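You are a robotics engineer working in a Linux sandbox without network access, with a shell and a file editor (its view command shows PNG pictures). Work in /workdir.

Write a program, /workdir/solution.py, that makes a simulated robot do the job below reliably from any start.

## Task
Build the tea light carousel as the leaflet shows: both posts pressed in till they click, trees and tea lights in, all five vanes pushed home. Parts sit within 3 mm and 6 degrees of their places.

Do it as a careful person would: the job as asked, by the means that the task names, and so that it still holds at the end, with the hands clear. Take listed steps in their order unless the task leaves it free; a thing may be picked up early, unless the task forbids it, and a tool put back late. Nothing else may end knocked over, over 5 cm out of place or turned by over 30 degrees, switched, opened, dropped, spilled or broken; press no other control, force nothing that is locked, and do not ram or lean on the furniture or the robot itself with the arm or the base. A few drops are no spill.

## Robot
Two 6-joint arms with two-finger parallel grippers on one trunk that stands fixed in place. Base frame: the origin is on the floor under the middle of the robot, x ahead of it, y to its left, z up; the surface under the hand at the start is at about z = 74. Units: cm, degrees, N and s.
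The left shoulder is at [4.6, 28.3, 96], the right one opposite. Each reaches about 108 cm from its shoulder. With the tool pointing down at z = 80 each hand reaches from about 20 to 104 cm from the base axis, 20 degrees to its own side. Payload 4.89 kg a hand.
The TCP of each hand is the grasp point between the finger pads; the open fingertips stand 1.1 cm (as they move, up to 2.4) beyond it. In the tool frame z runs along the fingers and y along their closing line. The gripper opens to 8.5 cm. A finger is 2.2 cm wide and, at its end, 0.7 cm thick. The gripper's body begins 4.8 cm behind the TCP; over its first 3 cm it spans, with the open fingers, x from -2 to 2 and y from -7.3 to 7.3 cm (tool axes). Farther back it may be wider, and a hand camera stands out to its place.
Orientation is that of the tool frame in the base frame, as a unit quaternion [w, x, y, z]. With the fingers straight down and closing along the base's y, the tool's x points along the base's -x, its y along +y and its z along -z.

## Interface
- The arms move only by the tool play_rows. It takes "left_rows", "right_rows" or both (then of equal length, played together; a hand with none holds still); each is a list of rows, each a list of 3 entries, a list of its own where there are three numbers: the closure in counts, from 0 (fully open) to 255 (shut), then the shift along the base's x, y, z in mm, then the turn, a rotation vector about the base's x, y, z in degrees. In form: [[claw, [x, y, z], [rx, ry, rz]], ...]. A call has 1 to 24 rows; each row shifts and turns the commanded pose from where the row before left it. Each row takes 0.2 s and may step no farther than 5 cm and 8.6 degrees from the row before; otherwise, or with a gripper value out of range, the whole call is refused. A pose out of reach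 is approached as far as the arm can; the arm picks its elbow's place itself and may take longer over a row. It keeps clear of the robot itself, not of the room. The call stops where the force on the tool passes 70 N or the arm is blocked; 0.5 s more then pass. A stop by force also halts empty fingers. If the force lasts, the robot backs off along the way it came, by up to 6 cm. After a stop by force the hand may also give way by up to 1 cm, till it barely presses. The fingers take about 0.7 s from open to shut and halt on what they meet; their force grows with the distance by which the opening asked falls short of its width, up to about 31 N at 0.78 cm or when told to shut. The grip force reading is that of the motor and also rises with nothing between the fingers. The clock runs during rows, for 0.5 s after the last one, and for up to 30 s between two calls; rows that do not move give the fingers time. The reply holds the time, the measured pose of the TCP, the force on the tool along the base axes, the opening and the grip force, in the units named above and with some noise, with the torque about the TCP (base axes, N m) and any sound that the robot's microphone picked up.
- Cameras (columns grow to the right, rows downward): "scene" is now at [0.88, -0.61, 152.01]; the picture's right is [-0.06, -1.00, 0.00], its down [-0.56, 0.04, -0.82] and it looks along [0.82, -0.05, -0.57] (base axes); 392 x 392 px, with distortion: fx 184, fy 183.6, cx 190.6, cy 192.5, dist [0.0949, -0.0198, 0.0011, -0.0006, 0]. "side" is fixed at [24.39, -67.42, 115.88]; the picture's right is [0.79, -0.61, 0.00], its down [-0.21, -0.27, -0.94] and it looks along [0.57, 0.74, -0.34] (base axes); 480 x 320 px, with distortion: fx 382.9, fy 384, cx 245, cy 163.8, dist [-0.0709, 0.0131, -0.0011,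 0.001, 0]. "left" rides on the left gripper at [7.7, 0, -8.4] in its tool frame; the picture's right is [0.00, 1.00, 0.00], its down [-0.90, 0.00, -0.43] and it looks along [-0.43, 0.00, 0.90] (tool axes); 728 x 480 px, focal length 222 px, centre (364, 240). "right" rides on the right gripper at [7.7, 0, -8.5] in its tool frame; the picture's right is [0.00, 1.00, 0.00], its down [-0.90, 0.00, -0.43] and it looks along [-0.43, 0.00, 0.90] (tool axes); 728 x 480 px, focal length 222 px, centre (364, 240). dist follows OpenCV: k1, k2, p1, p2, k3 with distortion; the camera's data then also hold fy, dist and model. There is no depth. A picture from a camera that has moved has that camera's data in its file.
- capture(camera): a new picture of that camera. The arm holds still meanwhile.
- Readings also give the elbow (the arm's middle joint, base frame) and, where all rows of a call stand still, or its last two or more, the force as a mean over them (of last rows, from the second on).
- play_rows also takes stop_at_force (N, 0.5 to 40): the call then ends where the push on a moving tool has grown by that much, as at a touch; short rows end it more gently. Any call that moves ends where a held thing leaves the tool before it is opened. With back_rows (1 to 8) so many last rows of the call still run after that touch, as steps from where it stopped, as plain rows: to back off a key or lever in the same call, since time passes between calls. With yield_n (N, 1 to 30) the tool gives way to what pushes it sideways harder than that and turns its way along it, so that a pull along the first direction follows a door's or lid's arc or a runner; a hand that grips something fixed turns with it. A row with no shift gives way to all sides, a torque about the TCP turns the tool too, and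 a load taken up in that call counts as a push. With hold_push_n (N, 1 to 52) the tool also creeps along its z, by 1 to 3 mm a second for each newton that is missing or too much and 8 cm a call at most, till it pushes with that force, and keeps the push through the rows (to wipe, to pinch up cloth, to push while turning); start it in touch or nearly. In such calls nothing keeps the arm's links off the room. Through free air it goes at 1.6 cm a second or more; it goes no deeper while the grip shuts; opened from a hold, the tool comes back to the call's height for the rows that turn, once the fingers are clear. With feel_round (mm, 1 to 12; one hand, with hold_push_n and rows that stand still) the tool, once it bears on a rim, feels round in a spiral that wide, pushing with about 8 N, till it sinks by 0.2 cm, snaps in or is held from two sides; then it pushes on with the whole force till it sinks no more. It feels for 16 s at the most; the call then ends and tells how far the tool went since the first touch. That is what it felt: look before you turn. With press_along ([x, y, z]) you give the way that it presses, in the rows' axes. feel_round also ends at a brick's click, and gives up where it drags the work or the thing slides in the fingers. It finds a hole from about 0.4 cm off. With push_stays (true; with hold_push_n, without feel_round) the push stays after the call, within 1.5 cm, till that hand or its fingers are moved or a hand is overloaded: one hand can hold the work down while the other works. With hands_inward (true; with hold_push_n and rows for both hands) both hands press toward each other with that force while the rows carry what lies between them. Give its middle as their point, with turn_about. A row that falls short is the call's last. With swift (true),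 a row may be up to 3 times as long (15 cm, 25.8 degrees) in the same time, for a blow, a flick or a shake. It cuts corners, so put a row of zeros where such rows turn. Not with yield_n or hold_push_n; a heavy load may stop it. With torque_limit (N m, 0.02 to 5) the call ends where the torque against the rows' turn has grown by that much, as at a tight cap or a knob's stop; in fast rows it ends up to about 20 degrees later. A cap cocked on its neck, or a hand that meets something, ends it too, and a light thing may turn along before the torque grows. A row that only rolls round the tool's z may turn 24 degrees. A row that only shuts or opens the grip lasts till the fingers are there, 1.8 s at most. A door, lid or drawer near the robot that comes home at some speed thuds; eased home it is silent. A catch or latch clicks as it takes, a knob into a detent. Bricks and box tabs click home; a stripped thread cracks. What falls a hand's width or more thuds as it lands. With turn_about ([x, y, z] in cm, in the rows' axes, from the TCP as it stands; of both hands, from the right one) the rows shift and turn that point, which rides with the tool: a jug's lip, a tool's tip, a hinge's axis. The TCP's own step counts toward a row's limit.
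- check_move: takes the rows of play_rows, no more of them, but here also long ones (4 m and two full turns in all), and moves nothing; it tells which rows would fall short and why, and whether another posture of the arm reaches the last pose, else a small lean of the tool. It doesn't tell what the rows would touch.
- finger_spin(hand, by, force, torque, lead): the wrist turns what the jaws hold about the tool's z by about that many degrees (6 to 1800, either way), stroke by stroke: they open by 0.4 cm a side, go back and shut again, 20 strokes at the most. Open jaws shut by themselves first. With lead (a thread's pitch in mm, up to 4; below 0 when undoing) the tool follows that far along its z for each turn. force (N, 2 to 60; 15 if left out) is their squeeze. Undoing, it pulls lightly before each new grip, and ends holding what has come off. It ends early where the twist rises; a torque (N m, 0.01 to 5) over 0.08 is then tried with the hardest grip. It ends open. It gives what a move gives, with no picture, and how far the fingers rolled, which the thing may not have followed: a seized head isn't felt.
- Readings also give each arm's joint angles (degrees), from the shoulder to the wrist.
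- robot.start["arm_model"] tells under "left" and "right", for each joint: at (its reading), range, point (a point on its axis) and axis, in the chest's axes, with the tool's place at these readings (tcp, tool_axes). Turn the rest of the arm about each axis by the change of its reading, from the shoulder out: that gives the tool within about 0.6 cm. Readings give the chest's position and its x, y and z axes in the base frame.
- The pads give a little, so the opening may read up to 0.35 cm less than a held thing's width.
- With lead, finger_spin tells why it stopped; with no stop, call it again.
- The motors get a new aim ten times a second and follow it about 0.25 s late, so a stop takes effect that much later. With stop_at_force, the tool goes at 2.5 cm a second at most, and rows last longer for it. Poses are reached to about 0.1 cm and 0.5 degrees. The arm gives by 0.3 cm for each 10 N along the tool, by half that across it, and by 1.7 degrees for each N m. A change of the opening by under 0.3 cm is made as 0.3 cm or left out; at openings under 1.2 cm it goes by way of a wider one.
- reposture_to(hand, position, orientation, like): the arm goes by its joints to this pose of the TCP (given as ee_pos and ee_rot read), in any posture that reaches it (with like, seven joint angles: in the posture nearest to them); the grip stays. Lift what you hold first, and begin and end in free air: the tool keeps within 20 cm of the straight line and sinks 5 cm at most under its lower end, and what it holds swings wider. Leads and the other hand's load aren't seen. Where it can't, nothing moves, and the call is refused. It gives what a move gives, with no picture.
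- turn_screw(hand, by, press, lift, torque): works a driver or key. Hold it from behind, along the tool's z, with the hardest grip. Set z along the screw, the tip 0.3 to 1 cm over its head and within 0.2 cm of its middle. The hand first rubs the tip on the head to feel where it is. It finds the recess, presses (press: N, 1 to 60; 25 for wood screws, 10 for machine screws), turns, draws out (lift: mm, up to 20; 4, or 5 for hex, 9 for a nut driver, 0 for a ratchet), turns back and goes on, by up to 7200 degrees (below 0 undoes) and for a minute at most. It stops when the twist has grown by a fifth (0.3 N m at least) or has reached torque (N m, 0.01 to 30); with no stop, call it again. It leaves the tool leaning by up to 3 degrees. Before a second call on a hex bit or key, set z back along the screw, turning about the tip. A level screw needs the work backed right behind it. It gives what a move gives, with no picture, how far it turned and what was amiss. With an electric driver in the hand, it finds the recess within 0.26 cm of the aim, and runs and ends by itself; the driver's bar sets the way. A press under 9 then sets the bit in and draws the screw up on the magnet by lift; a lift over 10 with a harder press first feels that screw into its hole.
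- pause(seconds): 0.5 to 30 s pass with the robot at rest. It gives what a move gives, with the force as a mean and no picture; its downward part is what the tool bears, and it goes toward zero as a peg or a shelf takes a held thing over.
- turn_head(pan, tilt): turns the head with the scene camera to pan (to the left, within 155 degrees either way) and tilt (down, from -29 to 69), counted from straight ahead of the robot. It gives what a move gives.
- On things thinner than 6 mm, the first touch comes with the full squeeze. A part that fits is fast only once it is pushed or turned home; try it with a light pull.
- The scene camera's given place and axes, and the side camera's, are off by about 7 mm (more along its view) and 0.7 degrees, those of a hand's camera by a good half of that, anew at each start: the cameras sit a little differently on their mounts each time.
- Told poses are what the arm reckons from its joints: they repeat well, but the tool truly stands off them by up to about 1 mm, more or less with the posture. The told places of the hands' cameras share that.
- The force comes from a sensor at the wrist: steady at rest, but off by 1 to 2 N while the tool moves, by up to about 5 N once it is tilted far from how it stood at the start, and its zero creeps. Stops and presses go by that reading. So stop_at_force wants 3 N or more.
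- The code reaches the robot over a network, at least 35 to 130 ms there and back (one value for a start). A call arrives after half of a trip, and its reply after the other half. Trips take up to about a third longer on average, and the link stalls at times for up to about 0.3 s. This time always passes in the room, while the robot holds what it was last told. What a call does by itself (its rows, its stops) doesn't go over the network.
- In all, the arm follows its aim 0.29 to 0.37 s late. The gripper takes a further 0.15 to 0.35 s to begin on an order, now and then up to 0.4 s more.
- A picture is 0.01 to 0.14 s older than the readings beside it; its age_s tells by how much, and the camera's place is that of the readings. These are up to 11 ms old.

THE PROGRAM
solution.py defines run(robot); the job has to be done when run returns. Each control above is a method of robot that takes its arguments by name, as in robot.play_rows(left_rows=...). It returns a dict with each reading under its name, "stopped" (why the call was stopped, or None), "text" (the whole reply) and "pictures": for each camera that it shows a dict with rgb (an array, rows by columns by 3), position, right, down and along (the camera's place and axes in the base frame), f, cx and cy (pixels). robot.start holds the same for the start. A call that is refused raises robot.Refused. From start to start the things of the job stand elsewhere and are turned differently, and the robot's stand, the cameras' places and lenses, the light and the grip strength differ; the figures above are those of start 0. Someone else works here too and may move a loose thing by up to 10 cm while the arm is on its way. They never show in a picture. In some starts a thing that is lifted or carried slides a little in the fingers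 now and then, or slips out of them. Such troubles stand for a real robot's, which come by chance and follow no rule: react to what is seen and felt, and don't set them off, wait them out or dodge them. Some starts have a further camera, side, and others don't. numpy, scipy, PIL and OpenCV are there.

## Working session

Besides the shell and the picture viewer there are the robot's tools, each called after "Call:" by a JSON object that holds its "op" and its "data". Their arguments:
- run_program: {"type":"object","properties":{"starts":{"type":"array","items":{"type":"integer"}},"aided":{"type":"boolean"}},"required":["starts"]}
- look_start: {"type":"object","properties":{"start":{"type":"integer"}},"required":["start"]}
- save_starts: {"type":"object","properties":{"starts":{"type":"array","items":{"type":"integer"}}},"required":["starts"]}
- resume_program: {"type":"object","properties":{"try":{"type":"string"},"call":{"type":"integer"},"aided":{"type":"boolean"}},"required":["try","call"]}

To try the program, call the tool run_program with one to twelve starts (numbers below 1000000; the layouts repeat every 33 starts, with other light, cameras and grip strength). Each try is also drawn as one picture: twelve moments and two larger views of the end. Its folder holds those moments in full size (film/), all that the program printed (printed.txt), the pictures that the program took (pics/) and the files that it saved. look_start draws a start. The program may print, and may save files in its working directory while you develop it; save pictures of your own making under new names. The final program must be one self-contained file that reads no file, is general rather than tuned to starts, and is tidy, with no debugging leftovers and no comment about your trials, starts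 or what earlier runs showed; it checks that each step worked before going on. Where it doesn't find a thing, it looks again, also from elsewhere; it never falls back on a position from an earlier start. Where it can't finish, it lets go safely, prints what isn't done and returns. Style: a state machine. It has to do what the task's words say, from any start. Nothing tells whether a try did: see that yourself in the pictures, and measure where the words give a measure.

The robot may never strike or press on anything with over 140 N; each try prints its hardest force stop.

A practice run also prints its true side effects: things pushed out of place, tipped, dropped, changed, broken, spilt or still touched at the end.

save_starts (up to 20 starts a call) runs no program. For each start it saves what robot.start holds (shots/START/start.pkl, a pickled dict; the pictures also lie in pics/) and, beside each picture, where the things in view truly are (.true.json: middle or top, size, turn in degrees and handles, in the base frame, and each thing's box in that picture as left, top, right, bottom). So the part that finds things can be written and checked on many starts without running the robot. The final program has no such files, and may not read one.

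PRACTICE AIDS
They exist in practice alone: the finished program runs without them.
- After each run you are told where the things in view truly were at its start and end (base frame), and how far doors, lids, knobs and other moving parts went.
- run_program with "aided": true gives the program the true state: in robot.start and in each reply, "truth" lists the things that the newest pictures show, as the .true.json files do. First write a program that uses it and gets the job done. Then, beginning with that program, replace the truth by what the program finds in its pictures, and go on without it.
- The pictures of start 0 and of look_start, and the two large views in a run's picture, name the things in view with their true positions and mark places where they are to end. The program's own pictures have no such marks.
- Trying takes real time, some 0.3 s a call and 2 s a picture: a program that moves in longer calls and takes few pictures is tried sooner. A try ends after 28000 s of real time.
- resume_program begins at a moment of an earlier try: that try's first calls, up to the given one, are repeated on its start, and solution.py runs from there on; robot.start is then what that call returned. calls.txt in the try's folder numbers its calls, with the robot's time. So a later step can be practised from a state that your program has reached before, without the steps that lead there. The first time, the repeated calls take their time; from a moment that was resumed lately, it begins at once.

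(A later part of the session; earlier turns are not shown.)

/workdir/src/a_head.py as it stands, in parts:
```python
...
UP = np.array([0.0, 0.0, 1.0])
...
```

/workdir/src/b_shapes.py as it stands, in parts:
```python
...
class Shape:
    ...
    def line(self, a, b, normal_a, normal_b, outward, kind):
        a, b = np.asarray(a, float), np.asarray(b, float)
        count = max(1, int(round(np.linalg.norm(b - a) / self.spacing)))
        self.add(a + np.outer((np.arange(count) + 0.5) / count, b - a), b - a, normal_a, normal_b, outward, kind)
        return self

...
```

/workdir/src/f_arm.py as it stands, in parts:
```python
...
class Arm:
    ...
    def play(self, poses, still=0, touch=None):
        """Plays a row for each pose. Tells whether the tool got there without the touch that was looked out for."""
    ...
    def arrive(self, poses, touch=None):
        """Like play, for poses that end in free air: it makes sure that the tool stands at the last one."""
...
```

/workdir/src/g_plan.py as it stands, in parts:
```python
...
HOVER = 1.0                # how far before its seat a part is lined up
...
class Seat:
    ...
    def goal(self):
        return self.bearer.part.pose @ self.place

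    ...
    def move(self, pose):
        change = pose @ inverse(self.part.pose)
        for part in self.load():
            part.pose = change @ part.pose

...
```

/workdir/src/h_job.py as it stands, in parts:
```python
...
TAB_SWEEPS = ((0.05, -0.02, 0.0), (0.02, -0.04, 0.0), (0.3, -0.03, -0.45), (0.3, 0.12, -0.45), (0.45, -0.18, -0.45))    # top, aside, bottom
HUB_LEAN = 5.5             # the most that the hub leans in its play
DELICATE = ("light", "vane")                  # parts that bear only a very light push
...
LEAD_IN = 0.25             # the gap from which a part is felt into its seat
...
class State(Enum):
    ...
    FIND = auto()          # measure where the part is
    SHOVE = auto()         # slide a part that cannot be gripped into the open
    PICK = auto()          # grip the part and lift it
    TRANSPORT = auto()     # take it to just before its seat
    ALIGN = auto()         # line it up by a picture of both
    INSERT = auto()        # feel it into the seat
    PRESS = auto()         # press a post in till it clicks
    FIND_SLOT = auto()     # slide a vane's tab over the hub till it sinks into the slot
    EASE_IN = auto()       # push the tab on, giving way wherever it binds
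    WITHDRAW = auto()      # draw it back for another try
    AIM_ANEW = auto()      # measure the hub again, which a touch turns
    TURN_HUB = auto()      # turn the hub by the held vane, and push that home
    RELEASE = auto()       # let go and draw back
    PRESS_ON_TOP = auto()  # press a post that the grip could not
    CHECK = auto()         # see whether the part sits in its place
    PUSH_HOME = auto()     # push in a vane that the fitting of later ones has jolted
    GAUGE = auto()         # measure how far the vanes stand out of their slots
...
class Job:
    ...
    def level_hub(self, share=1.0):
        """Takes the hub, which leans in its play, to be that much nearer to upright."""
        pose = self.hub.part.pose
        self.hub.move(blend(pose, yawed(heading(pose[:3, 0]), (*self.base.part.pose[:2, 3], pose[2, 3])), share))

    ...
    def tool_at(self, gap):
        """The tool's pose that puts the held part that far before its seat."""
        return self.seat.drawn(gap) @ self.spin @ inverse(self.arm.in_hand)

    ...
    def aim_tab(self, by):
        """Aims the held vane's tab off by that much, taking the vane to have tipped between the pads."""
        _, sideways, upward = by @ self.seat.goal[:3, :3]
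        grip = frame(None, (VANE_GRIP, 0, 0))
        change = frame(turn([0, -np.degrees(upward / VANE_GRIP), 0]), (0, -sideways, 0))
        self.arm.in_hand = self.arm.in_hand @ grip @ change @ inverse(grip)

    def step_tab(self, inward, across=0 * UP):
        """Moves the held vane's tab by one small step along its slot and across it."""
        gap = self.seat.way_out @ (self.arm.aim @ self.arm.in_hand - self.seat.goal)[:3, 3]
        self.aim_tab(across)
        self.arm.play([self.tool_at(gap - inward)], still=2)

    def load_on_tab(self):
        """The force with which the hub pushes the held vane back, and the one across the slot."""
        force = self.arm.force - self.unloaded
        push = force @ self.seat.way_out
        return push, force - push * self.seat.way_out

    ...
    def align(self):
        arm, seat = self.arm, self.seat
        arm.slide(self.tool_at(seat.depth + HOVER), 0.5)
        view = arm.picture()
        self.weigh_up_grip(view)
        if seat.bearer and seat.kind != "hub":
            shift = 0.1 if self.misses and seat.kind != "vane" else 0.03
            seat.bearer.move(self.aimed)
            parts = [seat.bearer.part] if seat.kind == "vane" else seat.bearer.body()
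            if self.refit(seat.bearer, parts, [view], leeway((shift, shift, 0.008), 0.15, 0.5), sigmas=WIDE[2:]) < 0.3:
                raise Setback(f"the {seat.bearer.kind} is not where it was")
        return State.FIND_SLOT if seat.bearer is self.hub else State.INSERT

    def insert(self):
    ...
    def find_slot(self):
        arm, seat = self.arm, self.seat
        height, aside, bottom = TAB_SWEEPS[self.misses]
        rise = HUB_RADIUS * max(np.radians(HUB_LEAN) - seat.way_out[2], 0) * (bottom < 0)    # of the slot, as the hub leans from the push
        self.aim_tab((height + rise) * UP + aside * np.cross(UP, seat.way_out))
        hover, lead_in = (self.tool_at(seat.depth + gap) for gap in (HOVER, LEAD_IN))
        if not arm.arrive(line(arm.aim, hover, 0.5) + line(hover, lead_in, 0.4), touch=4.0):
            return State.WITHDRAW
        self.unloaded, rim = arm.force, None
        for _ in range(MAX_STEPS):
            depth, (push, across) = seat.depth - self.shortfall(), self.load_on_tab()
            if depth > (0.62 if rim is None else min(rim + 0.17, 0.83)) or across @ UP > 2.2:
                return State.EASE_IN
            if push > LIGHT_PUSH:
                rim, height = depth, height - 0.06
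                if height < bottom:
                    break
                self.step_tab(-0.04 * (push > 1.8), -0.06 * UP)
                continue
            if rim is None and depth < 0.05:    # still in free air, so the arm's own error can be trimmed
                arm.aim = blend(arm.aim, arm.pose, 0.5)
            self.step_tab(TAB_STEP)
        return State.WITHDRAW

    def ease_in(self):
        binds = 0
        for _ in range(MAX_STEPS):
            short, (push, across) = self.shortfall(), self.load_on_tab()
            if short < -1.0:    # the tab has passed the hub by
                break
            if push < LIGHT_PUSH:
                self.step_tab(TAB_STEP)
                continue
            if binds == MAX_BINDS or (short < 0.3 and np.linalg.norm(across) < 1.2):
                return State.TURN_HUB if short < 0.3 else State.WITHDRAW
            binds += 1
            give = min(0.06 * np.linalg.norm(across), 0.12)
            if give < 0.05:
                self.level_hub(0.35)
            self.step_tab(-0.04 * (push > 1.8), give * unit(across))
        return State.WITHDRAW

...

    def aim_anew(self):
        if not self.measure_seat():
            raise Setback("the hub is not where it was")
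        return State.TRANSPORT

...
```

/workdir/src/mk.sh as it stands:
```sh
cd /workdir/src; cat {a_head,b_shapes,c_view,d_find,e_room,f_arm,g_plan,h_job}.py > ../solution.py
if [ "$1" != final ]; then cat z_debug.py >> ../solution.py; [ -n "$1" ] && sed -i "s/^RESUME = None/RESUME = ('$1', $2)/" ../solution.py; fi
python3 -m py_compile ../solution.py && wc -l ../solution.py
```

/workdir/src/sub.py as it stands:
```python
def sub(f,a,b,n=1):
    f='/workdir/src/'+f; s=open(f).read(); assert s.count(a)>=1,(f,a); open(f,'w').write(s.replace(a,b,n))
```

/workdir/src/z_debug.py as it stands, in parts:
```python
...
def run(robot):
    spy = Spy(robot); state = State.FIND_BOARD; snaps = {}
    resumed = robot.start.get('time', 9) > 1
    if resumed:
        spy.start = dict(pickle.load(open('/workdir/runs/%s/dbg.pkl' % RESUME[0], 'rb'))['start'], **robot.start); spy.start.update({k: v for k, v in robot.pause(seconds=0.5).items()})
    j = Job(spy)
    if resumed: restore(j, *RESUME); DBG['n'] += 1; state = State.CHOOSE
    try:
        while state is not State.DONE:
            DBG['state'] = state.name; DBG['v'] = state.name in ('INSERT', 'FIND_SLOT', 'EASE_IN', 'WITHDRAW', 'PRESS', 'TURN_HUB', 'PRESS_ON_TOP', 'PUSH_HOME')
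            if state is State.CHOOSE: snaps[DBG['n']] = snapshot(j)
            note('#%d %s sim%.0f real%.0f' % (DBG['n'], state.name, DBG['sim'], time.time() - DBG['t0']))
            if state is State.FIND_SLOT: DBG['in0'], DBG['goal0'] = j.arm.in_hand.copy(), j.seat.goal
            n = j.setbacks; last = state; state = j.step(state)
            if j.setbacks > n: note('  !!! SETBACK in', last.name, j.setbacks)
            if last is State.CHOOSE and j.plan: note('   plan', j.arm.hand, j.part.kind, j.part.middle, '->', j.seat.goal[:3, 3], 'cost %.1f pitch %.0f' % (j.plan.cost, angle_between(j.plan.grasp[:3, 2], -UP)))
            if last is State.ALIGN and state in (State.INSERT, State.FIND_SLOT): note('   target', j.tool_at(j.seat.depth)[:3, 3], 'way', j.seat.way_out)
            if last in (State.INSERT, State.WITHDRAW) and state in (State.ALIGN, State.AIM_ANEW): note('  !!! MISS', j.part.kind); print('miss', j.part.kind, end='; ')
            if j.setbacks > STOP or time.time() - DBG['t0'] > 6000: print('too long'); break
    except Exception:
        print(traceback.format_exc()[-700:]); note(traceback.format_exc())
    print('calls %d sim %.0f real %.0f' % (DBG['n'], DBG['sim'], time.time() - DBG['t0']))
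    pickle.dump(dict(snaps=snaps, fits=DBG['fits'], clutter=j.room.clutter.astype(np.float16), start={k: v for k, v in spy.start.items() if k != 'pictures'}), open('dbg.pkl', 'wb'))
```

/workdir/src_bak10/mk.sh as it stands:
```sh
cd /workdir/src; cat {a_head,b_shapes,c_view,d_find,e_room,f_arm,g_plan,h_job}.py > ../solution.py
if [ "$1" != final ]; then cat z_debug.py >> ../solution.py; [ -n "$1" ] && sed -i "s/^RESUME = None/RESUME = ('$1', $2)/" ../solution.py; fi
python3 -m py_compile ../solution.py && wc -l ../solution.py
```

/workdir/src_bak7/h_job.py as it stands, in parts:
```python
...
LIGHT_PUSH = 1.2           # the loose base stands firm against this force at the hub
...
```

```bash
cd /workdir/src; cat f_arm.py; cat lg.sh; ls /workdir/runs | tail -20
```

```text
# --------------------------------------------------------------------------- the arm

FULL_WIDTH = 8.5
LINK_RADIUS = 5.2
ROUTE_GAP = 1.6            # wanted between the arm and anything else, away from a route's ends
ROUTE_HEIGHT = 8.0         # wanted between the TCP and the mat, away from a route's ends
LIGHT_PUSH = 1.2           # the loose base stands firm against this force at the hub
PARK = np.array([44.0, 44.0, 104.0])


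class Setback(Exception):
    """A step went wrong in a way that calls for a fresh look."""


class Dropped(Setback):
    """The part has left the fingers."""


class Arm:
    """One arm: its moves, its fingers and its camera."""

    def __init__(self, robot, hand, room):
        self.robot, self.hand, self.room = robot, hand, room
        self.side = 1 if hand == "left" else -1
        self.kinematics = Kinematics(robot.start, hand)
        self.eye = Eye()
        self.reading = robot.start
        self.aim = self.pose
        self.claw = 0
        self.held = None
        self.in_hand = self.as_gripped = None
        self.clicked = False
        self.bias = np.array([0.02, 0.0])    # how far beyond and beside its seat a part has to be aimed

    @property
    def pose(self):
        w, x, y, z = self.reading[self.hand + "_ee_rot"]
        return frame(Rotation.from_quat([x, y, z, w]).as_matrix(), self.reading[self.hand + "_ee_pos"])

    @property
    def width(self):
        return self.reading[self.hand + "_width"]

    @property
    def force(self):
        return np.array(self.reading.get(self.hand + "_mean force", self.reading[self.hand + "_force"]))

    def play(self, poses, still=0, touch=None):
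        """Plays a row for each pose. Tells whether the tool got there without the touch that was looked out for."""
        poses = list(poses)
        poses += [poses[-1] if poses else self.aim] * still
        options = {"stop_at_force": touch} if touch else {}
        for first in range(0, len(poses), 24):
            chain = [self.aim] + poses[first:first + 24]
            rows = [[self.claw, (10 * (B[:3, 3] - A[:3, 3])).tolist(), turn_of(B[:3, :3] @ A[:3, :3].T).tolist()]
                    for A, B in zip(chain, chain[1:])]
            self.reading = self.robot.play_rows(**{self.hand + "_rows": rows}, **options)
            self.aim = chain[-1]
            self.clicked |= any(row.startswith("heard") and ("snap" in row or "click" in row) for row in self.reading["text"].splitlines())
            stopped = self.reading["stopped"]
            if stopped or apart(self.aim, self.pose)[0] > 2.5:
                way = unit(chain[-1][:3, 3] - chain[0][:3, 3])
                self.aim = shifted(self.aim, way * (way @ (self.pose - self.aim)[:3, 3])) if touch else self.pose
            if self.held and ("left the tool" in (stopped or "") or self.width < HOLDS[self.held.kind].least):
                raise Dropped(f"the {self.held.kind} slipped out of the fingers")
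            if stopped and not touch:
                raise Setback(stopped)
            if stopped:
                return False
        return True

    def arrive(self, poses, touch=None):
        """Like play, for poses that end in free air: it makes sure that the tool stands at the last one."""
        for _ in range(3):
            if not self.play(poses, still=2, touch=touch):
                return False
            distance, angle = apart(poses[-1], self.pose)
            if distance < 0.14 and angle < 0.8:
                self.aim = blend(self.aim, self.pose, 0.3)
                break
            self.aim = self.pose
            poses = line(self.aim, poses[-1], 1.0)
        if distance > 0.5 or angle > 2.5:
            raise Setback("the arm did not get where it was sent")
        return True

    def slide(self, goal, step=1.0):
        self.arrive(line(self.aim, goal, step))

    def feel(self, goal, step, touch):
        """Moves straight toward goal; tells whether it got there without meeting anything."""
        return self.play(line(self.aim, goal, step), touch=touch)

    def probe(self, goal, step, rest, limit=LIGHT_PUSH):
        """Moves toward goal till a light resistance is met; the force is weighed against rest after each step."""
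        way = unit((goal - self.aim)[:3, 3])
        for pose in line(self.aim, goal, step):
            if (rest - self.force) @ way < limit:
                self.play([pose], still=2)

    def relax(self):
        """Stops pushing on what the tool bears on."""
        self.play(line(self.aim, self.pose, 0.5))

    def set_fingers(self, width):
        self.claw = int(np.clip(round((FULL_WIDTH - width) * 30), 0, 255))

    def grip(self, width):
        self.set_fingers(width)
        self.play([], still=2)

    def picture(self):
        return View(self.robot.capture(camera=self.hand)["pictures"][self.hand], self.eye, self.width)

    def judge(self, poses, width, skip=(), load=None):
        """For tool poses: the postures, the margin of reach, and the gap to each obstacle; load is the held part, if it counts."""
        balls = gripper_balls(width)
        balls[:, 3] += np.where(balls[:, 2] < fingertip(width) - 3.5, 0.4, 0)
        if load:
            skip = [*skip, load]
            balls = np.vstack([balls, np.column_stack([carry(self.in_hand, load.shape.balls[:, :3]), load.shape.balls[:, 3]])])
        q, reach = self.kinematics.solve(poses)
        joints = self.kinematics.place(q)[1]
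        links = np.concatenate([joints, (joints[..., 1:, :] + joints[..., :-1, :]) / 2], -2)
        centres = np.concatenate([balls[:, :3] @ np.swapaxes(poses[..., :3, :3], -1, -2) + poses[..., None, :3, 3], links], -2)
        radii = np.concatenate([balls[:, 3], np.full(links.shape[-2], LINK_RADIUS)])
        other_hand = np.linalg.norm(centres[..., :2] - PARK[:2] * [1, -self.side], axis=-1) - radii - 16
        return q, np.minimum(reach, other_hand.min(-1)), self.room.gaps(centres, radii, skip)

    def leg(self, A, B):
        """Poses from A to B with the TCP on the straight line and the wrist's joints turning evenly."""
        distance, angle = apart(A, B)
        (a, b), _ = self.kinematics.solve(np.array([A, B]))
        if angle < 20 and abs(a[5] - b[5]) < 120:
            return np.array(line(A, B, 1.0))
        shares = np.linspace(0, 1, 2 + int(max(distance, np.abs(b - a)[[0, 3, 4, 5]].sum() / 3.5)))[1:, None]
        poses = self.kinematics.place(a + shares * (b - a))[0]
        poses[:, :3, 3] = A[:3, 3] + shares * (B[:3, 3] - A[:3, 3])
        poses[-1] = B
        return poses

    def route(self, goal, width):
        """The shortest of some simple ways to goal that keeps clear of everything, as legs of poses with their reach and gaps."""
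        ends = np.array([self.aim, goal])
        _, end_reach, end_gaps = self.judge(ends, width, load=self.held)
        end_gaps = np.minimum(0.7 * end_gaps, end_gaps - 0.1)
        gates = []
        for end in ends:
            home = unit((self.kinematics.shoulder - end[:3, 3]) * [1, 1, 0])
            offsets = [rise * UP + back * home for rise, back in
                       ((0, 0), (2, 0), (4, 0), (8, 0), (14, 0), (21, 0), (4, 4), (9, 7), (16, 10), (23, 12), (1, 8), (4, 16), (0, 24))]
            gates.append([shifted(end, offset) for offset in offsets + [-6 * end[:3, 2], -12 * end[:3, 2]]])
        judged = {}

        def clear_leg(key, A, B, roomy):
            if key not in judged:
                poses = self.leg(A, B)
                judged[key] = poses, *self.judge(poses, width, load=self.held)[1:]
            poses, reach, gaps = judged[key]
            away = np.linalg.norm(poses[:, None, :3, 3] - ends[:, :3, 3], axis=2)
            wanted = np.minimum((end_gaps[:, None] + 0.2 * roomy * away).min(2), ROUTE_GAP if roomy else ROUTE_GAP / 2)
            lowest = np.minimum((ends[:, 2, 3] - 0.5 + 0.4 * away).min(1), self.room.mat + ROUTE_HEIGHT)
            return np.all(gaps >= wanted) and np.all(poses[:, 2, 3] > lowest) and reach.min() > min(0.1, end_reach.min() - 0.1)

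        def length(pair):
            stops = np.array([ends[0], gates[0][pair[0]], gates[1][pair[1]], ends[1]])[:, :3, 3]
            return np.linalg.norm(np.diff(stops, axis=0), axis=1).sum()

        for roomy in (True, False):    # if need be, the first and last legs may pass closer to things
            for i, j in sorted(np.ndindex(len(gates[0]), len(gates[1])), key=length):
                legs = [((i, None), ends[0], gates[0][i], roomy)] * (i > 0) + [((None, j), gates[1][j], ends[1], roomy)] * (j > 0)
                if all(clear_leg(*leg) for leg in legs + [((i, j), gates[0][i], gates[1][j], True)]):
                    return [judged[key] for key in ((i, None), (i, j), (None, j)) if key in judged]
        return None

    def travel(self, goal):
        """Goes to goal by a clear route, slowly where it is close to something. Tells whether there is a route."""
        legs = self.route(goal, self.width if self.held else max(self.width, FULL_WIDTH - self.claw / 30))
        if not legs:
            return False
        rows, last = [], self.aim
        for poses, _, gaps in legs:
            steps = np.clip(1.3 * gaps.min(0), 1.0, 3.2 if self.held else 4.6)
            for pose, following, step in zip(poses, poses[1:], steps):
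                distance, angle = apart(last, following)
                if distance > step or angle > 8.4:
                    rows += line(last, pose, 4.9, 8.5)
                    last = pose
            rows += line(last, poses[-1], 4.9, 8.5) + [poses[-1]]
            last = poses[-1]
        self.arrive(rows[:-1])
        return True

    def park(self):
        goal = frame(tool_turn(0, 10), PARK * [1, self.side, 1])
        self.set_fingers(FULL_WIDTH)
        if apart(self.aim, goal)[0] > 1.0 and not self.travel(goal):
            raise Setback(f"the {self.hand} arm has no clear way back")

    def picture_from(self, poses):
        """A list with a picture from the first of these tool poses that can be reached, or an empty one."""
        _, reach, gaps = self.judge(np.array(poses), FULL_WIDTH)
        for pose in np.array(poses)[(reach > 0.5) & (gaps.min(0) > 2.2)]:
            if self.travel(pose):
                return [self.picture()]
        return []

    def look(self, spots, distance, count=2, skip=(), slant=38.0, rolling=False):
        """Pictures of some spots from about that distance and slant, each from another side."""
        middle = spots.mean(0)
        ahead = heading(middle - self.kinematics.shoulder)
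        turns = np.array([tool_turn(ahead + yaw, pitch, roll) for yaw in range(-75, 76, 25)
                          for pitch in range(0, 61, 15) for roll in (0, -75, 75, -150, 150)])
        ranges = np.repeat(distance * np.array([1.0, 1.25, 1.6]), len(turns))
        turns = np.tile(turns, (3, 1, 1))
        sights = turns @ turn([0, 6 if self.held else -11, 0])[:, 2]    # past the fingers, or past what they hold
        eyes = middle - ranges[:, None] * sights
        poses = np.array([frame(R, eye - R @ MOUNT[:3, 3]) for R, eye in zip(turns, eyes)])
        width = self.width if self.held else FULL_WIDTH
        q, reach, gaps = self.judge(poses, width, load=self.held)
        lines = spots[:, None, None] + np.arange(1.0, 12.0, 0.8)[:, None] * unit(eyes - spots[:, None])[:, :, None]
        hidden = np.mean(self.room.gaps(lines, 0.0, [*skip, self.held]).min(0) < 0.25, 0)
        cost = 3 * (ranges / distance - 1) + 5 * hidden + np.abs(np.degrees(np.arccos(-sights[:, 2])) - slant) / 30
        cost[(reach < 0.8) | (gaps.min(0) < 2.2)] = np.inf
        if not self.held:
            self.set_fingers(width)
        views = []
        for _ in range(count + 6):
            best = np.argmin(cost + np.abs(q - self.kinematics.solve(self.aim)[0]).sum(1) / 300)
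            if len(views) == count or np.isinf(cost[best]):
                break
            if self.travel(poses[best]):
                if not self.held and self.width < width - 0.3:
                    self.grip(width)
                views.append(self.picture())
                cost += 3 * np.exp(-np.degrees(np.arccos(np.clip(sights @ sights[best], -1, 1))) / 30)
                cost += 4 * rolling * np.exp(-np.abs(q[:, 5] - q[best, 5]) / 50)
            cost[best] = np.inf
        return views
# lg.sh RUN START FROM TO [pattern to drop]
awk -v a=$3 -v b=$4 '/^#/{n=substr($1,2)+0} n>=a&&n<=b' /workdir/runs/$(printf %03d $1)_start$2/log.txt | grep -v -E "${5:-^$}" | sed -e 's/ true / T/' -e 's/  */ /g' -e 's/\[ /[/g' -e 's/ sim[0-9]* real[0-9]*//' -e 's/stopped in row \([0-9]*\).*/STOP\1/' | awk '/^#/{printf "%s ", $0; next}{print}' | cut -c1-${6:-170}
051_start26
051_start27
051_start28
051_start29
052_start19
052_start27
052_start28
052_start30
052_start31
052_start52
053_start30
054_start30
055_start30
056_start31
056_start35
056_start36
056_start37
056_start39
056_start57
057_start30
```

```bash
cd /workdir/src; cat t_tab.py; python3 t_tab.py 56 35 36 37 39 57 2>&1 | cut -c1-200 | head -70
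```

```text
import re,sys,numpy as np
np.set_printoptions(suppress=True,precision=2,linewidth=200)
def nums(s): return np.array([float(x) for x in re.findall(r'-?\d+\.?\d*',s)])
for start in sys.argv[2:]:
  L=open('/workdir/runs/%03d_start%s/log.txt'%(int(sys.argv[1]),start)).read().split('\n'); print('START',start)
  st=None;rows=[];n0=None;ev=''
  for l in L:
    m=re.match(r'#(\d+) (\w+)',l)
    if m:
        st=m[2]
        if st=='FIND_SLOT': rows=[];n0=m[1];ev=''
        if st=='EASE_IN': k=len(rows)
        if st in('TURN_HUB','WITHDRAW') and n0:
            R=np.array(rows) if rows else np.zeros((1,6)); c=np.flatnonzero(R[:,3]>1.2); c0=c[0] if len(c) else -1
            f=lambda r:'d%.2f z%.2f s%.2f'%tuple(r[:3])
            print('  #%s v%s h%s | n%d press%d max%.1f | 1st %s | end %s F(%.1f %.1f %.1f) %s%s'%(n0,est,bear,len(R),len(c),R[:,3].max(),f(R[c0]),f(R[-1]),*R[-1,3:],st[:4],ev)); n0=None
    if 'thud' in l: ev+=' THUD'
    m=re.search(r'f\d+ (fit|best) (\S+) v\S+ s(\S+) \[(.*?)\] t(\S+) y(\S+) d.*true \[(.*?)\] t(\S+) y(\S+)',l)
    if m and st=='ALIGN':
        dy=(float(m[6])-float(m[9])+36)%72-36
        s='%s t%s/%s dy%.0f'%(m[3],m[5],m[8],dy)
        if m[1]=='fit': est=s; bear=''
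        else: bear=s
    if l.startswith('    T#'): rows.append(nums(l)[1:])
START 35
  #651 v0.81 t30.3/30 dy0 h0.55 t0.2/0 dy0 | n16 press1 max1.6 | 1st d1.74 z0.08 s-0.04 | end d1.74 z0.08 s-0.04 F(1.6 0.2 0.3) TURN
  #701 v0.63 t33.4/33 dy2 h0.65 t3.5/4 dy0 | n6 press1 max2.9 | 1st d0.46 z0.02 s-0.03 | end d0.46 z0.02 s-0.03 F(2.9 -0.8 0.2) WITH
  #812 v0.73 t33.9/33 dy1 h0.66 t3.8/4 dy0 | n16 press2 max2.2 | 1st d1.57 z0.06 s-0.02 | end d1.59 z0.06 s0.01 F(1.4 0.9 0.7) TURN
  #861 v0.73 t34.1/34 dy0 h0.69 t4.4/5 dy0 | n16 press1 max1.6 | 1st d1.63 z0.02 s-0.12 | end d1.63 z0.02 s-0.12 F(1.6 0.2 0.4) TURN
  #911 v0.73 t32.0/30 dy0 h0.65 t4.8/5 dy0 | n15 press1 max1.8 | 1st d1.59 z0.02 s-0.02 | end d1.59 z0.02 s-0.02 F(1.8 0.1 -0.8) TURN
  #1020 v0.79 t30.8/148 dy0 h0.66 t5.2/6 dy0 | n14 press1 max2.7 | 1st d1.44 z0.11 s0.06 | end d1.44 z0.11 s0.06 F(2.7 0.1 -0.5) TURN
START 36
  #433 v0.80 t30.0/28 dy0 h0.52 t0.7/0 dy0 | n14 press1 max2.1 | 1st d1.48 z0.07 s0.05 | end d1.48 z0.07 s0.05 F(2.1 0.5 -0.0) TURN
  #479 v0.69 t33.9/32 dy1 h0.66 t4.2/4 dy0 | n16 press1 max1.9 | 1st d1.78 z0.04 s-0.09 | end d1.78 z0.04 s-0.09 F(1.9 0.6 0.7) TURN
  #528 v0.73 t33.3/35 dy0 h0.63 t3.9/5 dy1 | n12 press1 max1.5 | 1st d1.29 z0.10 s-0.01 | end d1.29 z0.10 s-0.01 F(1.5 0.5 0.1) TURN
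  #571 v0.73 t30.8/29 dy0 h0.72 t4.5/5 dy0 | n14 press1 max2.0 | 1st d1.44 z0.10 s0.03 | end d1.44 z0.10 s0.03 F(2.0 0.0 -0.1) TURN
  #616 v0.75 t29.9/29 dy1 h0.64 t4.5/5 dy1 | n14 press1 max1.7 | 1st d1.49 z0.00 s0.02 | end d1.49 z0.00 s0.02 F(1.7 -0.2 0.2) TURN THUD
START 37
  #424 v0.80 t29.9/30 dy0 h0.69 t0.1/0 dy0 | n17 press1 max2.3 | 1st d1.78 z0.04 s-0.03 | end d1.78 z0.04 s-0.03 F(2.3 -0.1 0.3) TURN
  #473 v0.75 t33.7/33 dy2 h0.73 t3.9/4 dy1 | n6 press1 max1.9 | 1st d0.41 z0.00 s-0.02 | end d0.41 z0.00 s-0.02 F(1.9 -0.0 0.2) WITH
  #488 v0.66 t34.0/33 dy3 h0.74 t3.7/4 dy0 | n5 press1 max1.4 | 1st d0.31 z0.03 s0.01 | end d0.31 z0.03 s0.01 F(1.4 0.0 0.5) WITH
  #502 v0.75 t33.4/32 dy1 h0.76 t3.4/4 dy0 | n20 press5 max2.7 | 1st d0.36 z0.56 s-0.04 | end d1.65 z0.29 s-0.03 F(2.0 0.2 0.0) TURN
  #558 v0.73 t33.7/33 dy1 h0.69 t4.8/5 dy1 | n6 press1 max2.3 | 1st d0.44 z0.05 s-0.10 | end d0.44 z0.05 s-0.10 F(2.3 -0.4 0.1) WITH
  #573 v0.73 t33.6/33 dy2 h0.72 t4.9/5 dy0 | n4 press1 max2.6 | 1st d0.20 z0.03 s-0.08 | end d0.20 z0.03 s-0.08 F(2.6 -0.3 -0.2) WITH
  #586 v0.73 t34.1/34 dy1 h0.70 t5.5/5 dy0 | n13 press1 max1.3 | 1st d1.38 z0.33 s-0.01 | end d1.38 z0.33 s-0.01 F(1.3 -0.2 -0.3) TURN
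  #635 v0.77 t30.2/30 dy0 h0.75 t4.6/5 dy0 | n15 press1 max2.2 | 1st d1.52 z0.04 s-0.07 | end d1.52 z0.04 s-0.07 F(2.2 0.0 -0.1) TURN
  #682 v0.81 t29.4/29 dy-1 h0.70 t5.5/6 dy0 | n14 press1 max2.6 | 1st d1.47 z0.08 s-0.03 | end d1.47 z0.08 s-0.03 F(2.6 -0.4 0.1) TURN
START 39
  #426 v0.79 t29.9/30 dy0 h0.59 t0.5/0 dy0 | n18 press1 max2.7 | 1st d1.86 z0.04 s0.08 | end d1.86 z0.04 s0.08 F(2.7 -0.2 0.9) TURN
  #476 v0.75 t33.4/34 dy0 h0.70 t3.7/4 dy1 | n16 press1 max2.0 | 1st d1.78 z-0.05 s-0.04 | end d1.78 z-0.05 s-0.04 F(2.0 0.4 0.7) TURN
  #525 v0.77 t33.3/33 dy0 h0.69 t3.8/5 dy2 | n17 press2 max1.4 | 1st d0.69 z0.11 s-0.02 | end d1.71 z0.04 s0.08 F(1.4 -0.1 0.1) TURN
  #575 v0.78 t30.9/30 dy0 h0.67 t5.3/6 dy0 | n14 press1 max1.7 | 1st d1.50 z0.10 s-0.04 | end d1.50 z0.10 s-0.04 F(1.7 0.4 0.4) TURN
  #621 v0.80 t29.5/29 dy0 h0.62 t5.5/6 dy0 | n14 press1 max1.4 | 1st d1.44 z0.10 s0.09 | end d1.44 z0.10 s0.09 F(1.4 0.1 -0.1) TURN
START 57
  #448 v0.76 t30.1/31 dy1 h0.61 t0.3/0 dy-1 | n18 press1 max1.8 | 1st d1.82 z0.07 s-0.11 | end d1.82 z0.07 s-0.11 F(1.8 -0.2 0.9) TURN
  #499 v0.76 t34.0/35 dy0 h0.65 t3.9/4 dy1 | n7 press1 max2.9 | 1st d0.51 z0.13 s-0.04 | end d0.51 z0.13 s-0.04 F(2.9 -0.3 0.6) WITH
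  #515 v0.76 t33.0/34 dy0 h0.68 t3.0/4 dy2 | n16 press1 max1.9 | 1st d1.68 z0.02 s0.07 | end d1.68 z0.02 s0.07 F(1.9 0.8 0.5) TURN
  #567 v0.78 t33.5/33 dy1 h0.68 t4.5/5 dy0 | n16 press1 max2.7 | 1st d1.74 z0.03 s-0.02 | end d1.74 z0.03 s-0.02 F(2.7 -0.4 1.1) TURN
  #614 v0.79 t32.2/31 dy0 h0.66 t6.3/6 dy0 | n4 press1 max2.3 | 1st d0.20 z0.03 s0.02 | end d0.20 z0.03 s0.02 F(2.3 -0.4 0.1) WITH
  #627 v0.76 t32.7/32 dy0 h0.66 t5.5/6 dy0 | n3 press1 max1.3 | 1st d0.09 z0.02 s-0.00 | end d0.09 z0.02 s-0.00 F(1.3 -0.1 -0.0) WITH
  #639 v0.76 t33.4/33 dy0 h0.66 t5.3/6 dy1 | n23 press10 max2.6 | 1st d0.17 z0.42 s-0.00 | end d1.15 z-0.13 s-0.10 F(1.4 0.7 0.5) TURN
  #698 v0.81 t30.6/30 dy0 h0.59 t2.9/3 dy-1 | n16 press1 max2.4 | 1st d1.65 z0.05 s-0.02 | end d1.65 z0.05 s-0.02 F(2.4 0.2 0.0) TURN
```

```bash
cd /workdir/src; cat /workdir/runs/056_start31/printed.txt | head -30; bash lg.sh 56 31 0 400 'T#|f[0-9]+ settle (vane|light|hub|bridge|post|spindle)' 200 | tail -60
```

```text
miss turntable; miss turntable; miss turntable; miss turntable; PICK: the fingers met something on their way to the tree
PICK: the fingers met something on their way to the tree
SHOVE: the tree cannot be gripped where it lies
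SHOVE: the tree cannot be gripped where it lies
SHOVE: the tree cannot be gripped where it lies
SHOVE: the tree cannot be gripped where it lies
too long
calls 350 sim 844 real 1943
#161 PICK  f77 fit tree v[163] s0.80 [94.37 33.78 77.35] t0.4 y-144 d[0. -0.13 -0.07] r0.3 T[94.3 34. 77.5] t0 y166.0
 f78 fit tree v[159, 161, 163] s0.75 [94.36 33.91 77.42] t0.3 y-144 d[-0.01 -0. 0. ] r0.2 T[94.3 34. 77.5] t0 y166.0
 #164 l 11 [94.25, 34.72, 78.77] [1.5, -0.4, 1.7] w 3.31 STOP11
 !!! SETBACK in PICK 2
#165 RECOVER #165 SURVEY #191 IDENTIFY  f79 best base v[177, 191, 171, 185] s0.84 [83.94 -0.14 76.26] t0.1 y-0 d[-0.01 -0.04 -0.06] r0.1 T[83.9 0. 76.4] t0 y-90.0
 f82 fit hub v[185, 183, 177, 191] s0.81 [78.33 -16.65 75.84] t0.0 y-81 d[0.01 0.01 0. ] r0.7 T[78.4 -16.5 75.9] t0 y-90.0
 f88 settle tree v[169, 171, 167, 173] s0.71 [77.74 28.1 77.51] t0.6 y56 d[0.12 0. 0.06] r1.4 T[77.6 28.3 77.5] t0 y-40.0
 f89 settle tree v[169, 171, 167, 191] s0.65 [94.23 33.68 77.04] t8.7 y-144 d[-0.12 -0.23 -0.38] r8.5 T[94.3 34. 77.5] t0 y166.0
 f91 fit light v[181, 183, 187, 185] s0.84 [64.54 -31.11 75.97] t0.0 y-0 d[-0.09 0. -0. ] r0.0 T[64.6 -31. 75.7] t0 y-115.0
 f93 fit light v[183, 185, 181, 177] s0.83 [89.47 -36.65 76.11] t0.0 y-60 d[-0.02 -0.03 -0. ] r0.0 T[89.7 -36.6 75.7] t0 y98.0
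#191 CHOOSE  plan left tree [77.74 28.1 77.51] -> [84.33 -2.99 77.88] cost 1.1 pitch 30
#192 AIM  f97 best base v[194, 196] s0.84 [83.97 -0.08 76.29] t0.1 y-0 d[0.03 0.07 0.03] r0.1 T[83.9 0. 76.4] t0 y-90.0
 f98 best turntable v[194, 196] s0.78 [83.97 -0.05 78.51] t0.2 y98 d[0.01 -0. -0. ] r0.1 T[83.9 0. 78.6] t0 y-82.0
#196 FIND  f99 settle tree v[199, 201] s0.73 [77.68 28.22 77.43] t1.5 y56 d[-0.06 0.11 -0.08] r2.0 T[77.6 28.3 77.5] t0 y-40.0
#201 PICK  f100 fit tree v[203] s0.80 [77.69 28.18 77.4 ] t0.9 y56 d[0.01 -0.03 -0.03] r0.5 T[77.6 28.3 77.5] t0 y-40.0
 f101 fit tree v[199, 201, 203] s0.74 [77.67 28.2 77.43] t0.8 y56 d[-0.01 -0.02 0. ] r0.6 T[77.6 28.3 77.5] t0 y-40.0
 f102 fit tree v[207] s0.72 [77.69 28.13 79.87] t1.0 y57 d[0.03 -0.04 0. ] r0.3 T[77.6 28.2 80. ] t0 y-40.0
#207 TRANSPORT #208 ALIGN  f103 fit tree v[210] s0.78 [84.44 -3. 82.24] t0.3 y14 d[0.02 -0.06 0.01] r0.4 T[84.3 -2.9 82.3] t1 y-83.0
 f104 best turntable v[210] s0.73 [83.99 -0.03 78.51] t0.2 y98 d[0.02 0.02 -0. ] r0.1 T[83.9 0. 78.6] t0 y-82.0
 target [83.98 -2.45 82.16] way [-0. 0. 1.]
#210 INSERT  #211 l 5 [84.13, -2.54, 82.42] [0.8, 0.67, 0.65] w 2.21 
 #212 l 15 [84.13, -2.55, 81.36] [0.8, -0.5, 1.3] w 2.21 STOP11
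 f105 best turntable v[213] s0.75 [83.96 -0.22 78.59] t6.1 y101 d[-0.04 -0.09 -0.03] r3.3 T[83.9 -0.1 78.7] t6 y-79.0
#213 RELEASE #216 CHECK  f106 best base v[218, 220] s0.83 [84. -0.08 76.29] t0.1 y-0 d[0.03 0. -0. ] r0.0 T[83.9 0. 76.4] t0 y-90.0
 f107 best turntable+1 v[218, 220] s0.75 [83.99 -0.12 78.52] t0.3 y101 d[-0.03 -0.09 0.01] r3.3 T[83.9 -0.1 78.6] t0 y-79.0
 f108 fit tree v[218, 220] s0.76 [84.55 -2.96 80.5 ] t0.7 y101 d[0.01 0. -0.02] r0.5 T[84.5 -2.9 80.5] t0 y-84.0
 f109 settle tree v[218, 220] s0.75 [84.55 -2.96 80.49] t0.8 y101 d[0.01 0. -0.02] r0.6 T[84.5 -2.9 80.5] t0 y-84.0
#220 CHOOSE #220 FIND  f110 settle tree v[223, 225] s0.73 [94.37 33.93 77.37] t0.6 y-144 d[0.14 0.26 0.34] r8.7 T[94.3 34. 77.5] t0 y166.0
#225 SHOVE  !!! SETBACK in SHOVE 2
#225 RECOVER #225 SURVEY #250 IDENTIFY  f111 best base v[237, 250, 231, 244] s0.84 [83.93 -0.15 76.29] t0.1 y-0 d[-0.07 -0.07 0. ] r0.1 T[83.9 0. 76.4] t0 y-90.0
 f114 fit hub v[244, 242, 237, 250] s0.80 [78.35 -16.63 75.85] t0.0 y-87 d[0. 0.03 0. ] r0.9 T[78.4 -16.5 75.9] t0 y-90.0
 f120 settle tree v[229, 231, 227, 250] s0.68 [94.31 33.63 77.41] t3.2 y-144 d[-0.06 -0.3 0.04] r3.5 T[94.3 34. 77.5] t0 y166.0
 f122 fit light v[240, 242, 246, 244] s0.86 [64.55 -31.12 75.97] t0.0 y-0 d[-0.1 0. -0. ] r0.0 T[64.6 -31. 75.7] t0 y-115.0
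 f124 fit light v[242, 244, 240, 237] s0.82 [89.47 -36.64 76.13] t0.0 y-60 d[0. -0.01 -0. ] r0.0 T[89.7 -36.6 75.7] t0 y98.0
#250 CHOOSE #251 FIND  f128 settle tree v[253, 255] s0.73 [94.39 33.93 77.38] t0.8 y-144 d[0.08 0.3 -0.03] r3.5 T[94.3 34. 77.5] t0 y166.0
#255 SHOVE  !!! SETBACK in SHOVE 4
#255 RECOVER #255 SURVEY #280 IDENTIFY  f129 best base v[267, 280, 265, 278] s0.85 [83.91 -0.12 76.3 ] t0.1 y-0 d[-0.02 0.03 0.01] r0.1 T[83.9 0. 76.4] t0 y-90.0
 f132 fit hub v[274, 280, 278, 276] s0.87 [78.38 -16.63 75.83] t0.0 y-30 d[0.01 0. -0. ] r0.0 T[78.4 -16.5 75.9] t0 y-90.0
 f138 settle tree v[259, 261, 263, 257] s0.70 [94.42 33.84 77.32] t1.3 y-144 d[0.02 -0.09 -0.07] r1.1 T[94.3 34. 77.5] t0 y166.0
 f140 fit light v[276, 270, 274, 272] s0.84 [64.59 -31.08 75.84] t0.0 y-0 d[-0.14 -0.06 -0.02] r0.0 T[64.6 -31. 75.7] t0 y-115.0
 f142 fit light v[272, 274, 270, 276] s0.82 [89.64 -36.7 75.95] t0.0 y-60 d[-0.07 -0.06 -0.02] r0.0 T[89.7 -36.6 75.7] t0 y98.0
#280 CHOOSE #281 FIND  f150 settle tree v[283, 285] s0.72 [94.39 33.94 77.41] t0.5 y-144 d[-0.03 0.1 0.1 ] r1.2 T[94.3 34. 77.5] t0 y166.0
#285 SHOVE  !!! SETBACK in SHOVE 6
#285 RECOVER #285 SURVEY #310 IDENTIFY  f151 best base v[297, 310, 291, 304] s0.84 [83.93 -0.13 76.28] t0.1 y-0 d[0.01 -0.01 -0.02] r0.0 T[83.9 0. 76.4] t0 y-90.0
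 f154 fit hub v[304, 310, 306, 302] s0.79 [78.39 -16.61 75.79] t0.0 y54 d[-0.07 0. 0. ] r1.6 T[78.4 -16.5 75.9] t0 y-90.0
 f160 settle tree v[289, 291, 287, 293] s0.65 [94.31 33.75 77.44] t4.9 y-144 d[-0.07 -0.19 0.03] r5.1 T[94.3 34. 77.5] t0 y166.0
 f162 fit light v[300, 306, 302, 304] s0.84 [64.62 -31.12 75.89] t0.0 y-0 d[-0.07 0.01 0.01] r0.0 T[64.6 -31. 75.7] t0 y-115.0
 f164 fit light v[302, 304, 300, 306] s0.83 [89.55 -36.67 76.03] t0.0 y-60 d[-0.01 -0.06 -0. ] r0.0 T[89.7 -36.6 75.7] t0 y98.0
#310 CHOOSE #311 FIND  f168 settle tree v[314, 316] s0.73 [94.37 33.91 77.42] t0.7 y-144 d[0.06 0.16 -0.03] r5.1 T[94.3 34. 77.5] t0 y166.0
#316 SHOVE  !!! SETBACK in SHOVE 8
#316 RECOVER #316 SURVEY #341 IDENTIFY  f169 best base v[328, 341, 322, 335] s0.84 [83.92 -0.13 76.29] t0.1 y-0 d[-0.01 -0.01 0.01] r0.0 T[83.9 0. 76.4] t0 y-90.0
 f172 fit hub v[335, 333, 328, 341] s0.78 [78.34 -16.63 75.83] t0.0 y56 d[0. 0.04 0. ] r0.8 T[78.4 -16.5 75.9] t0 y-90.0
 f178 settle tree v[320, 322, 318, 341] s0.65 [94.23 33.62 77.26] t10.7 y-144 d[-0.14 -0.28 -0.15] r10.4 T[94.3 34. 77.5] t0 y166.0
 f180 fit light v[331, 333, 337, 335] s0.82 [64.54 -31.13 76.04] t0.0 y-0 d[-0.08 0.04 0.04] r0.0 T[64.6 -31. 75.7] t0 y-115.0
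 f182 fit light v[333, 335, 331, 328] s0.83 [89.5 -36.65 76.06] t0.0 y-60 d[-0.04 -0.04 0.03] r0.0 T[89.7 -36.6 75.7] t0 y98.0
#341 CHOOSE  plan left tree [94.23 33.62 77.26] -> [83.35 2.67 77.91] cost 10.0 pitch 66
#342 AIM  f186 best base v[344, 346] s0.84 [83.96 -0.11 76.27] t0.1 y-0 d[0.05 0.02 -0.03] r0.0 T[83.9 0. 76.4] t0 y-90.0
 f187 best turntable+1 v[344, 346] s0.77 [83.95 -0.14 78.5 ] t0.4 y101 d[0.01 0.02 -0. ] r0.3 T[83.9 -0.1 78.6] t0 y-79.0
#346 FIND  f188 settle tree v[348, 350] s0.70 [94.38 33.91 77.37] t0.9 y-144 d[0.15 0.28 0.11] r11.3 T[94.3 34. 77.5] t0 y166.0
#350 PICK  !!! SETBACK in PICK 9
```

```bash
cd /workdir/src; rm -rf ../src_bak11; cp -r . ../src_bak11; cat > /tmp/ed.py <<'EOF'
from sub import sub
sub('h_job.py', '''HUB_LEAN = 5.5 ''', '''DART_AIMS = (0.04, -0.08, 0.2, -0.2, 0.34)    # over the middle of the slot
DART_PATH = ((0.0, 0.0), (0.17, 0.0), (0.33, 0.0), (0.5, 0.35), (0.65, 0.8), (0.75, 1.25))    # depth, share of the hub's lean taken out
HUB_LEAN = 5.5 ''')
sub('h_job.py', '''    EASE_IN = auto() ''', '''    DART = auto()          # put the last vane's tab into its slot and right the hub, in one move
    EASE_IN = auto() ''')
sub('h_job.py', '''        return State.FIND_SLOT if seat.bearer is self.hub else State.INSERT
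''', '''        if seat.bearer is not self.hub:
            return State.INSERT
        return State.DART if all(slot.part or slot is seat for slot in self.hub.borne) else State.FIND_SLOT
''')
sub('h_job.py', '''        self.aim_tab((height + rise) * UP + aside * np.cross(UP, seat.way_out))
        hover, lead_in = (self.tool_at(seat.depth + gap) for gap in (HOVER, LEAD_IN))
        if not arm.arrive(line(arm.aim, hover, 0.5) + line(hover, lead_in, 0.4), touch=4.0):
            return State.WITHDRAW
        self.unloaded, rim = arm.force, None
''', '''        if not self.present_tab((height + rise) * UP + aside * np.cross(UP, seat.way_out)):
            return State.WITHDRAW
        rim = None
''')
sub('h_job.py', '''    def ease_in(self):
''', '''    def dart(self):
        arm, seat, leaning = self.arm, self.seat, self.hub.part.pose
        if not self.present_tab(DART_AIMS[self.misses] * seat.goal[:3, 2]):
            return State.WITHDRAW
        start, poses = arm.aim, []
        for depth, share in DART_PATH:    # the vanes on the low side of a leaning hub creep out as long as it is touched
            self.hub.move(leaning)
            self.level_hub(share)
            poses.append(self.tool_at(seat.depth - depth))
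        arm.play(poses, still=2)
        if self.load_on_tab()[0] < LIGHT_PUSH:
            return State.EASE_IN
        arm.play(line(arm.aim, start, 0.2))
        self.hub.move(leaning)
        return State.WITHDRAW

    def ease_in(self):
''')
sub('h_job.py', '''    def step_tab(self, inward''', '''    def present_tab(self, off):
        """Brings the held vane's tab to just before its slot, aimed off by that much; tells whether it met nothing."""
        arm = self.arm
        self.aim_tab(off)
        hover, lead_in = (self.tool_at(self.seat.depth + gap) for gap in (HOVER, LEAD_IN))
        free = arm.arrive(line(arm.aim, hover, 0.5) + line(hover, lead_in, 0.4), touch=4.0)
        self.unloaded = arm.force
        return free

    def step_tab(self, inward''')
sub('h_job.py', '''    def aim_anew(self):
''', '''    def aim_anew(self):
        self.hub.move(self.aimed)
''')
sub('z_debug.py', "('INSERT', 'FIND_SLOT', 'EASE_IN'", "('INSERT', 'FIND_SLOT', 'DART', 'EASE_IN'")
sub('z_debug.py', "if state is State.FIND_SLOT: DBG", "if state in (State.FIND_SLOT, State.DART): DBG")
sub('z_debug.py', "state in (State.INSERT, State.FIND_SLOT)", "state in (State.INSERT, State.FIND_SLOT, State.DART)")
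sub('t_tab.py', "if st=='FIND_SLOT':", "if st in('FIND_SLOT','DART'):")
EOF
PYTHONPATH=. python3 /tmp/ed.py; bash mk.sh 052_start30 597
```

```text
2524 ../solution.py
```

View /workdir/runs/056_start31/v163.png

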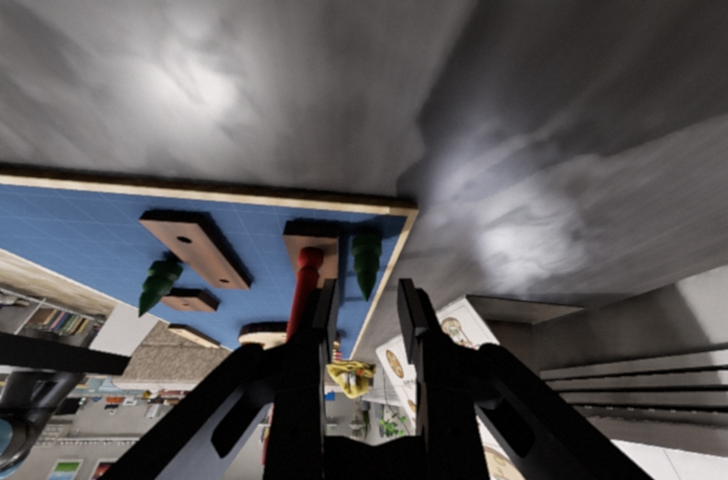

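Call:
{"op": "resume_program", "data": {"try": "052_start30", "call": 597, "aided": true}}

```text
start 30: the program ran to its end; ended at 1468 s after 132 calls; force stops 0; side effects: none; picture: runs/058_start30/film.png
truly, at the start (base frame, cm): carousel turntable middle [74.4, 19.0, 76.8], turned -90.0 degrees; wooden tree middle [73.1, 32.0, 77.5], turned -139.0 degrees; beeswax tea light middle [64.2, -15.4, 75.7], turned 142.0 degrees; wooden tree middle [76.1, 25.9, 77.5], turned -136.0 degrees; beeswax tea light middle [73.9, -37.7, 75.5], turned 41.0 degrees; carousel bridge middle [63.5, 3.3, 75.4], turned 81.0 degrees; carousel spindle middle [90.4, 26.0, 82.4], turned -90.0 degrees; carousel hub middle [78.4, -16.5, 75.9], turned -90.0 degrees; carousel vane middle [89.7, -17.5, 75.7], turned 0.0 degrees; carousel vane middle [89.7, -24.5, 75.7], turned 0.0 degrees; carousel vane middle [89.7, -31.5, 75.7], turned 0.0 degrees; carousel vane middle [78.7, -24.5, 75.7], turned 0.0 degrees; carousel vane middle [78.7, -31.5, 75.7], turned 0.0 degrees; carousel post middle [90.4, 33.0, 81.7], turned -90.0 degrees; carousel post middle [90.4, 19.0, 81.7], turned -90.0 degrees; carousel base middle [83.9, 0.0, 76.4], turned -90.0 degrees
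truly, at the end (base frame, cm): carousel turntable middle [83.8, 0.0, 78.6], turned -86.0 degrees; wooden tree middle [84.1, -2.9, 80.5], turned -166.0 degrees; beeswax tea light middle [90.7, 0.0, 77.7], turned 142.0 degrees; wooden tree middle [83.7, 2.9, 80.5], turned -151.0 degrees; beeswax tea light middle [77.0, 0.0, 77.7], turned 89.0 degrees; carousel bridge middle [83.9, 0.0, 88.4], turned 90.0 degrees; carousel spindle middle [84.0, 0.1, 86.2], turned -102.0 degrees; carousel hub middle [84.1, 0.1, 93.4], turned 58.0 degrees; carousel vane middle [84.4, -5.3, 93.2], turned -88.0 degrees; carousel vane middle [89.3, -1.3, 93.1], turned -16.0 degrees; carousel vane middle [80.8, 4.4, 93.3], turned 128.0 degrees; carousel vane middle [87.1, 4.6, 93.1], turned 56.0 degrees; carousel vane middle [79.2, -1.8, 93.4], turned -159.0 degrees; carousel post middle [83.9, -7.2, 82.4], turned -114.0 degrees; carousel post middle [83.9, 7.2, 82.4], turned -102.0 degrees
the carousel is built
calls 729 sim 1468 real 606
```

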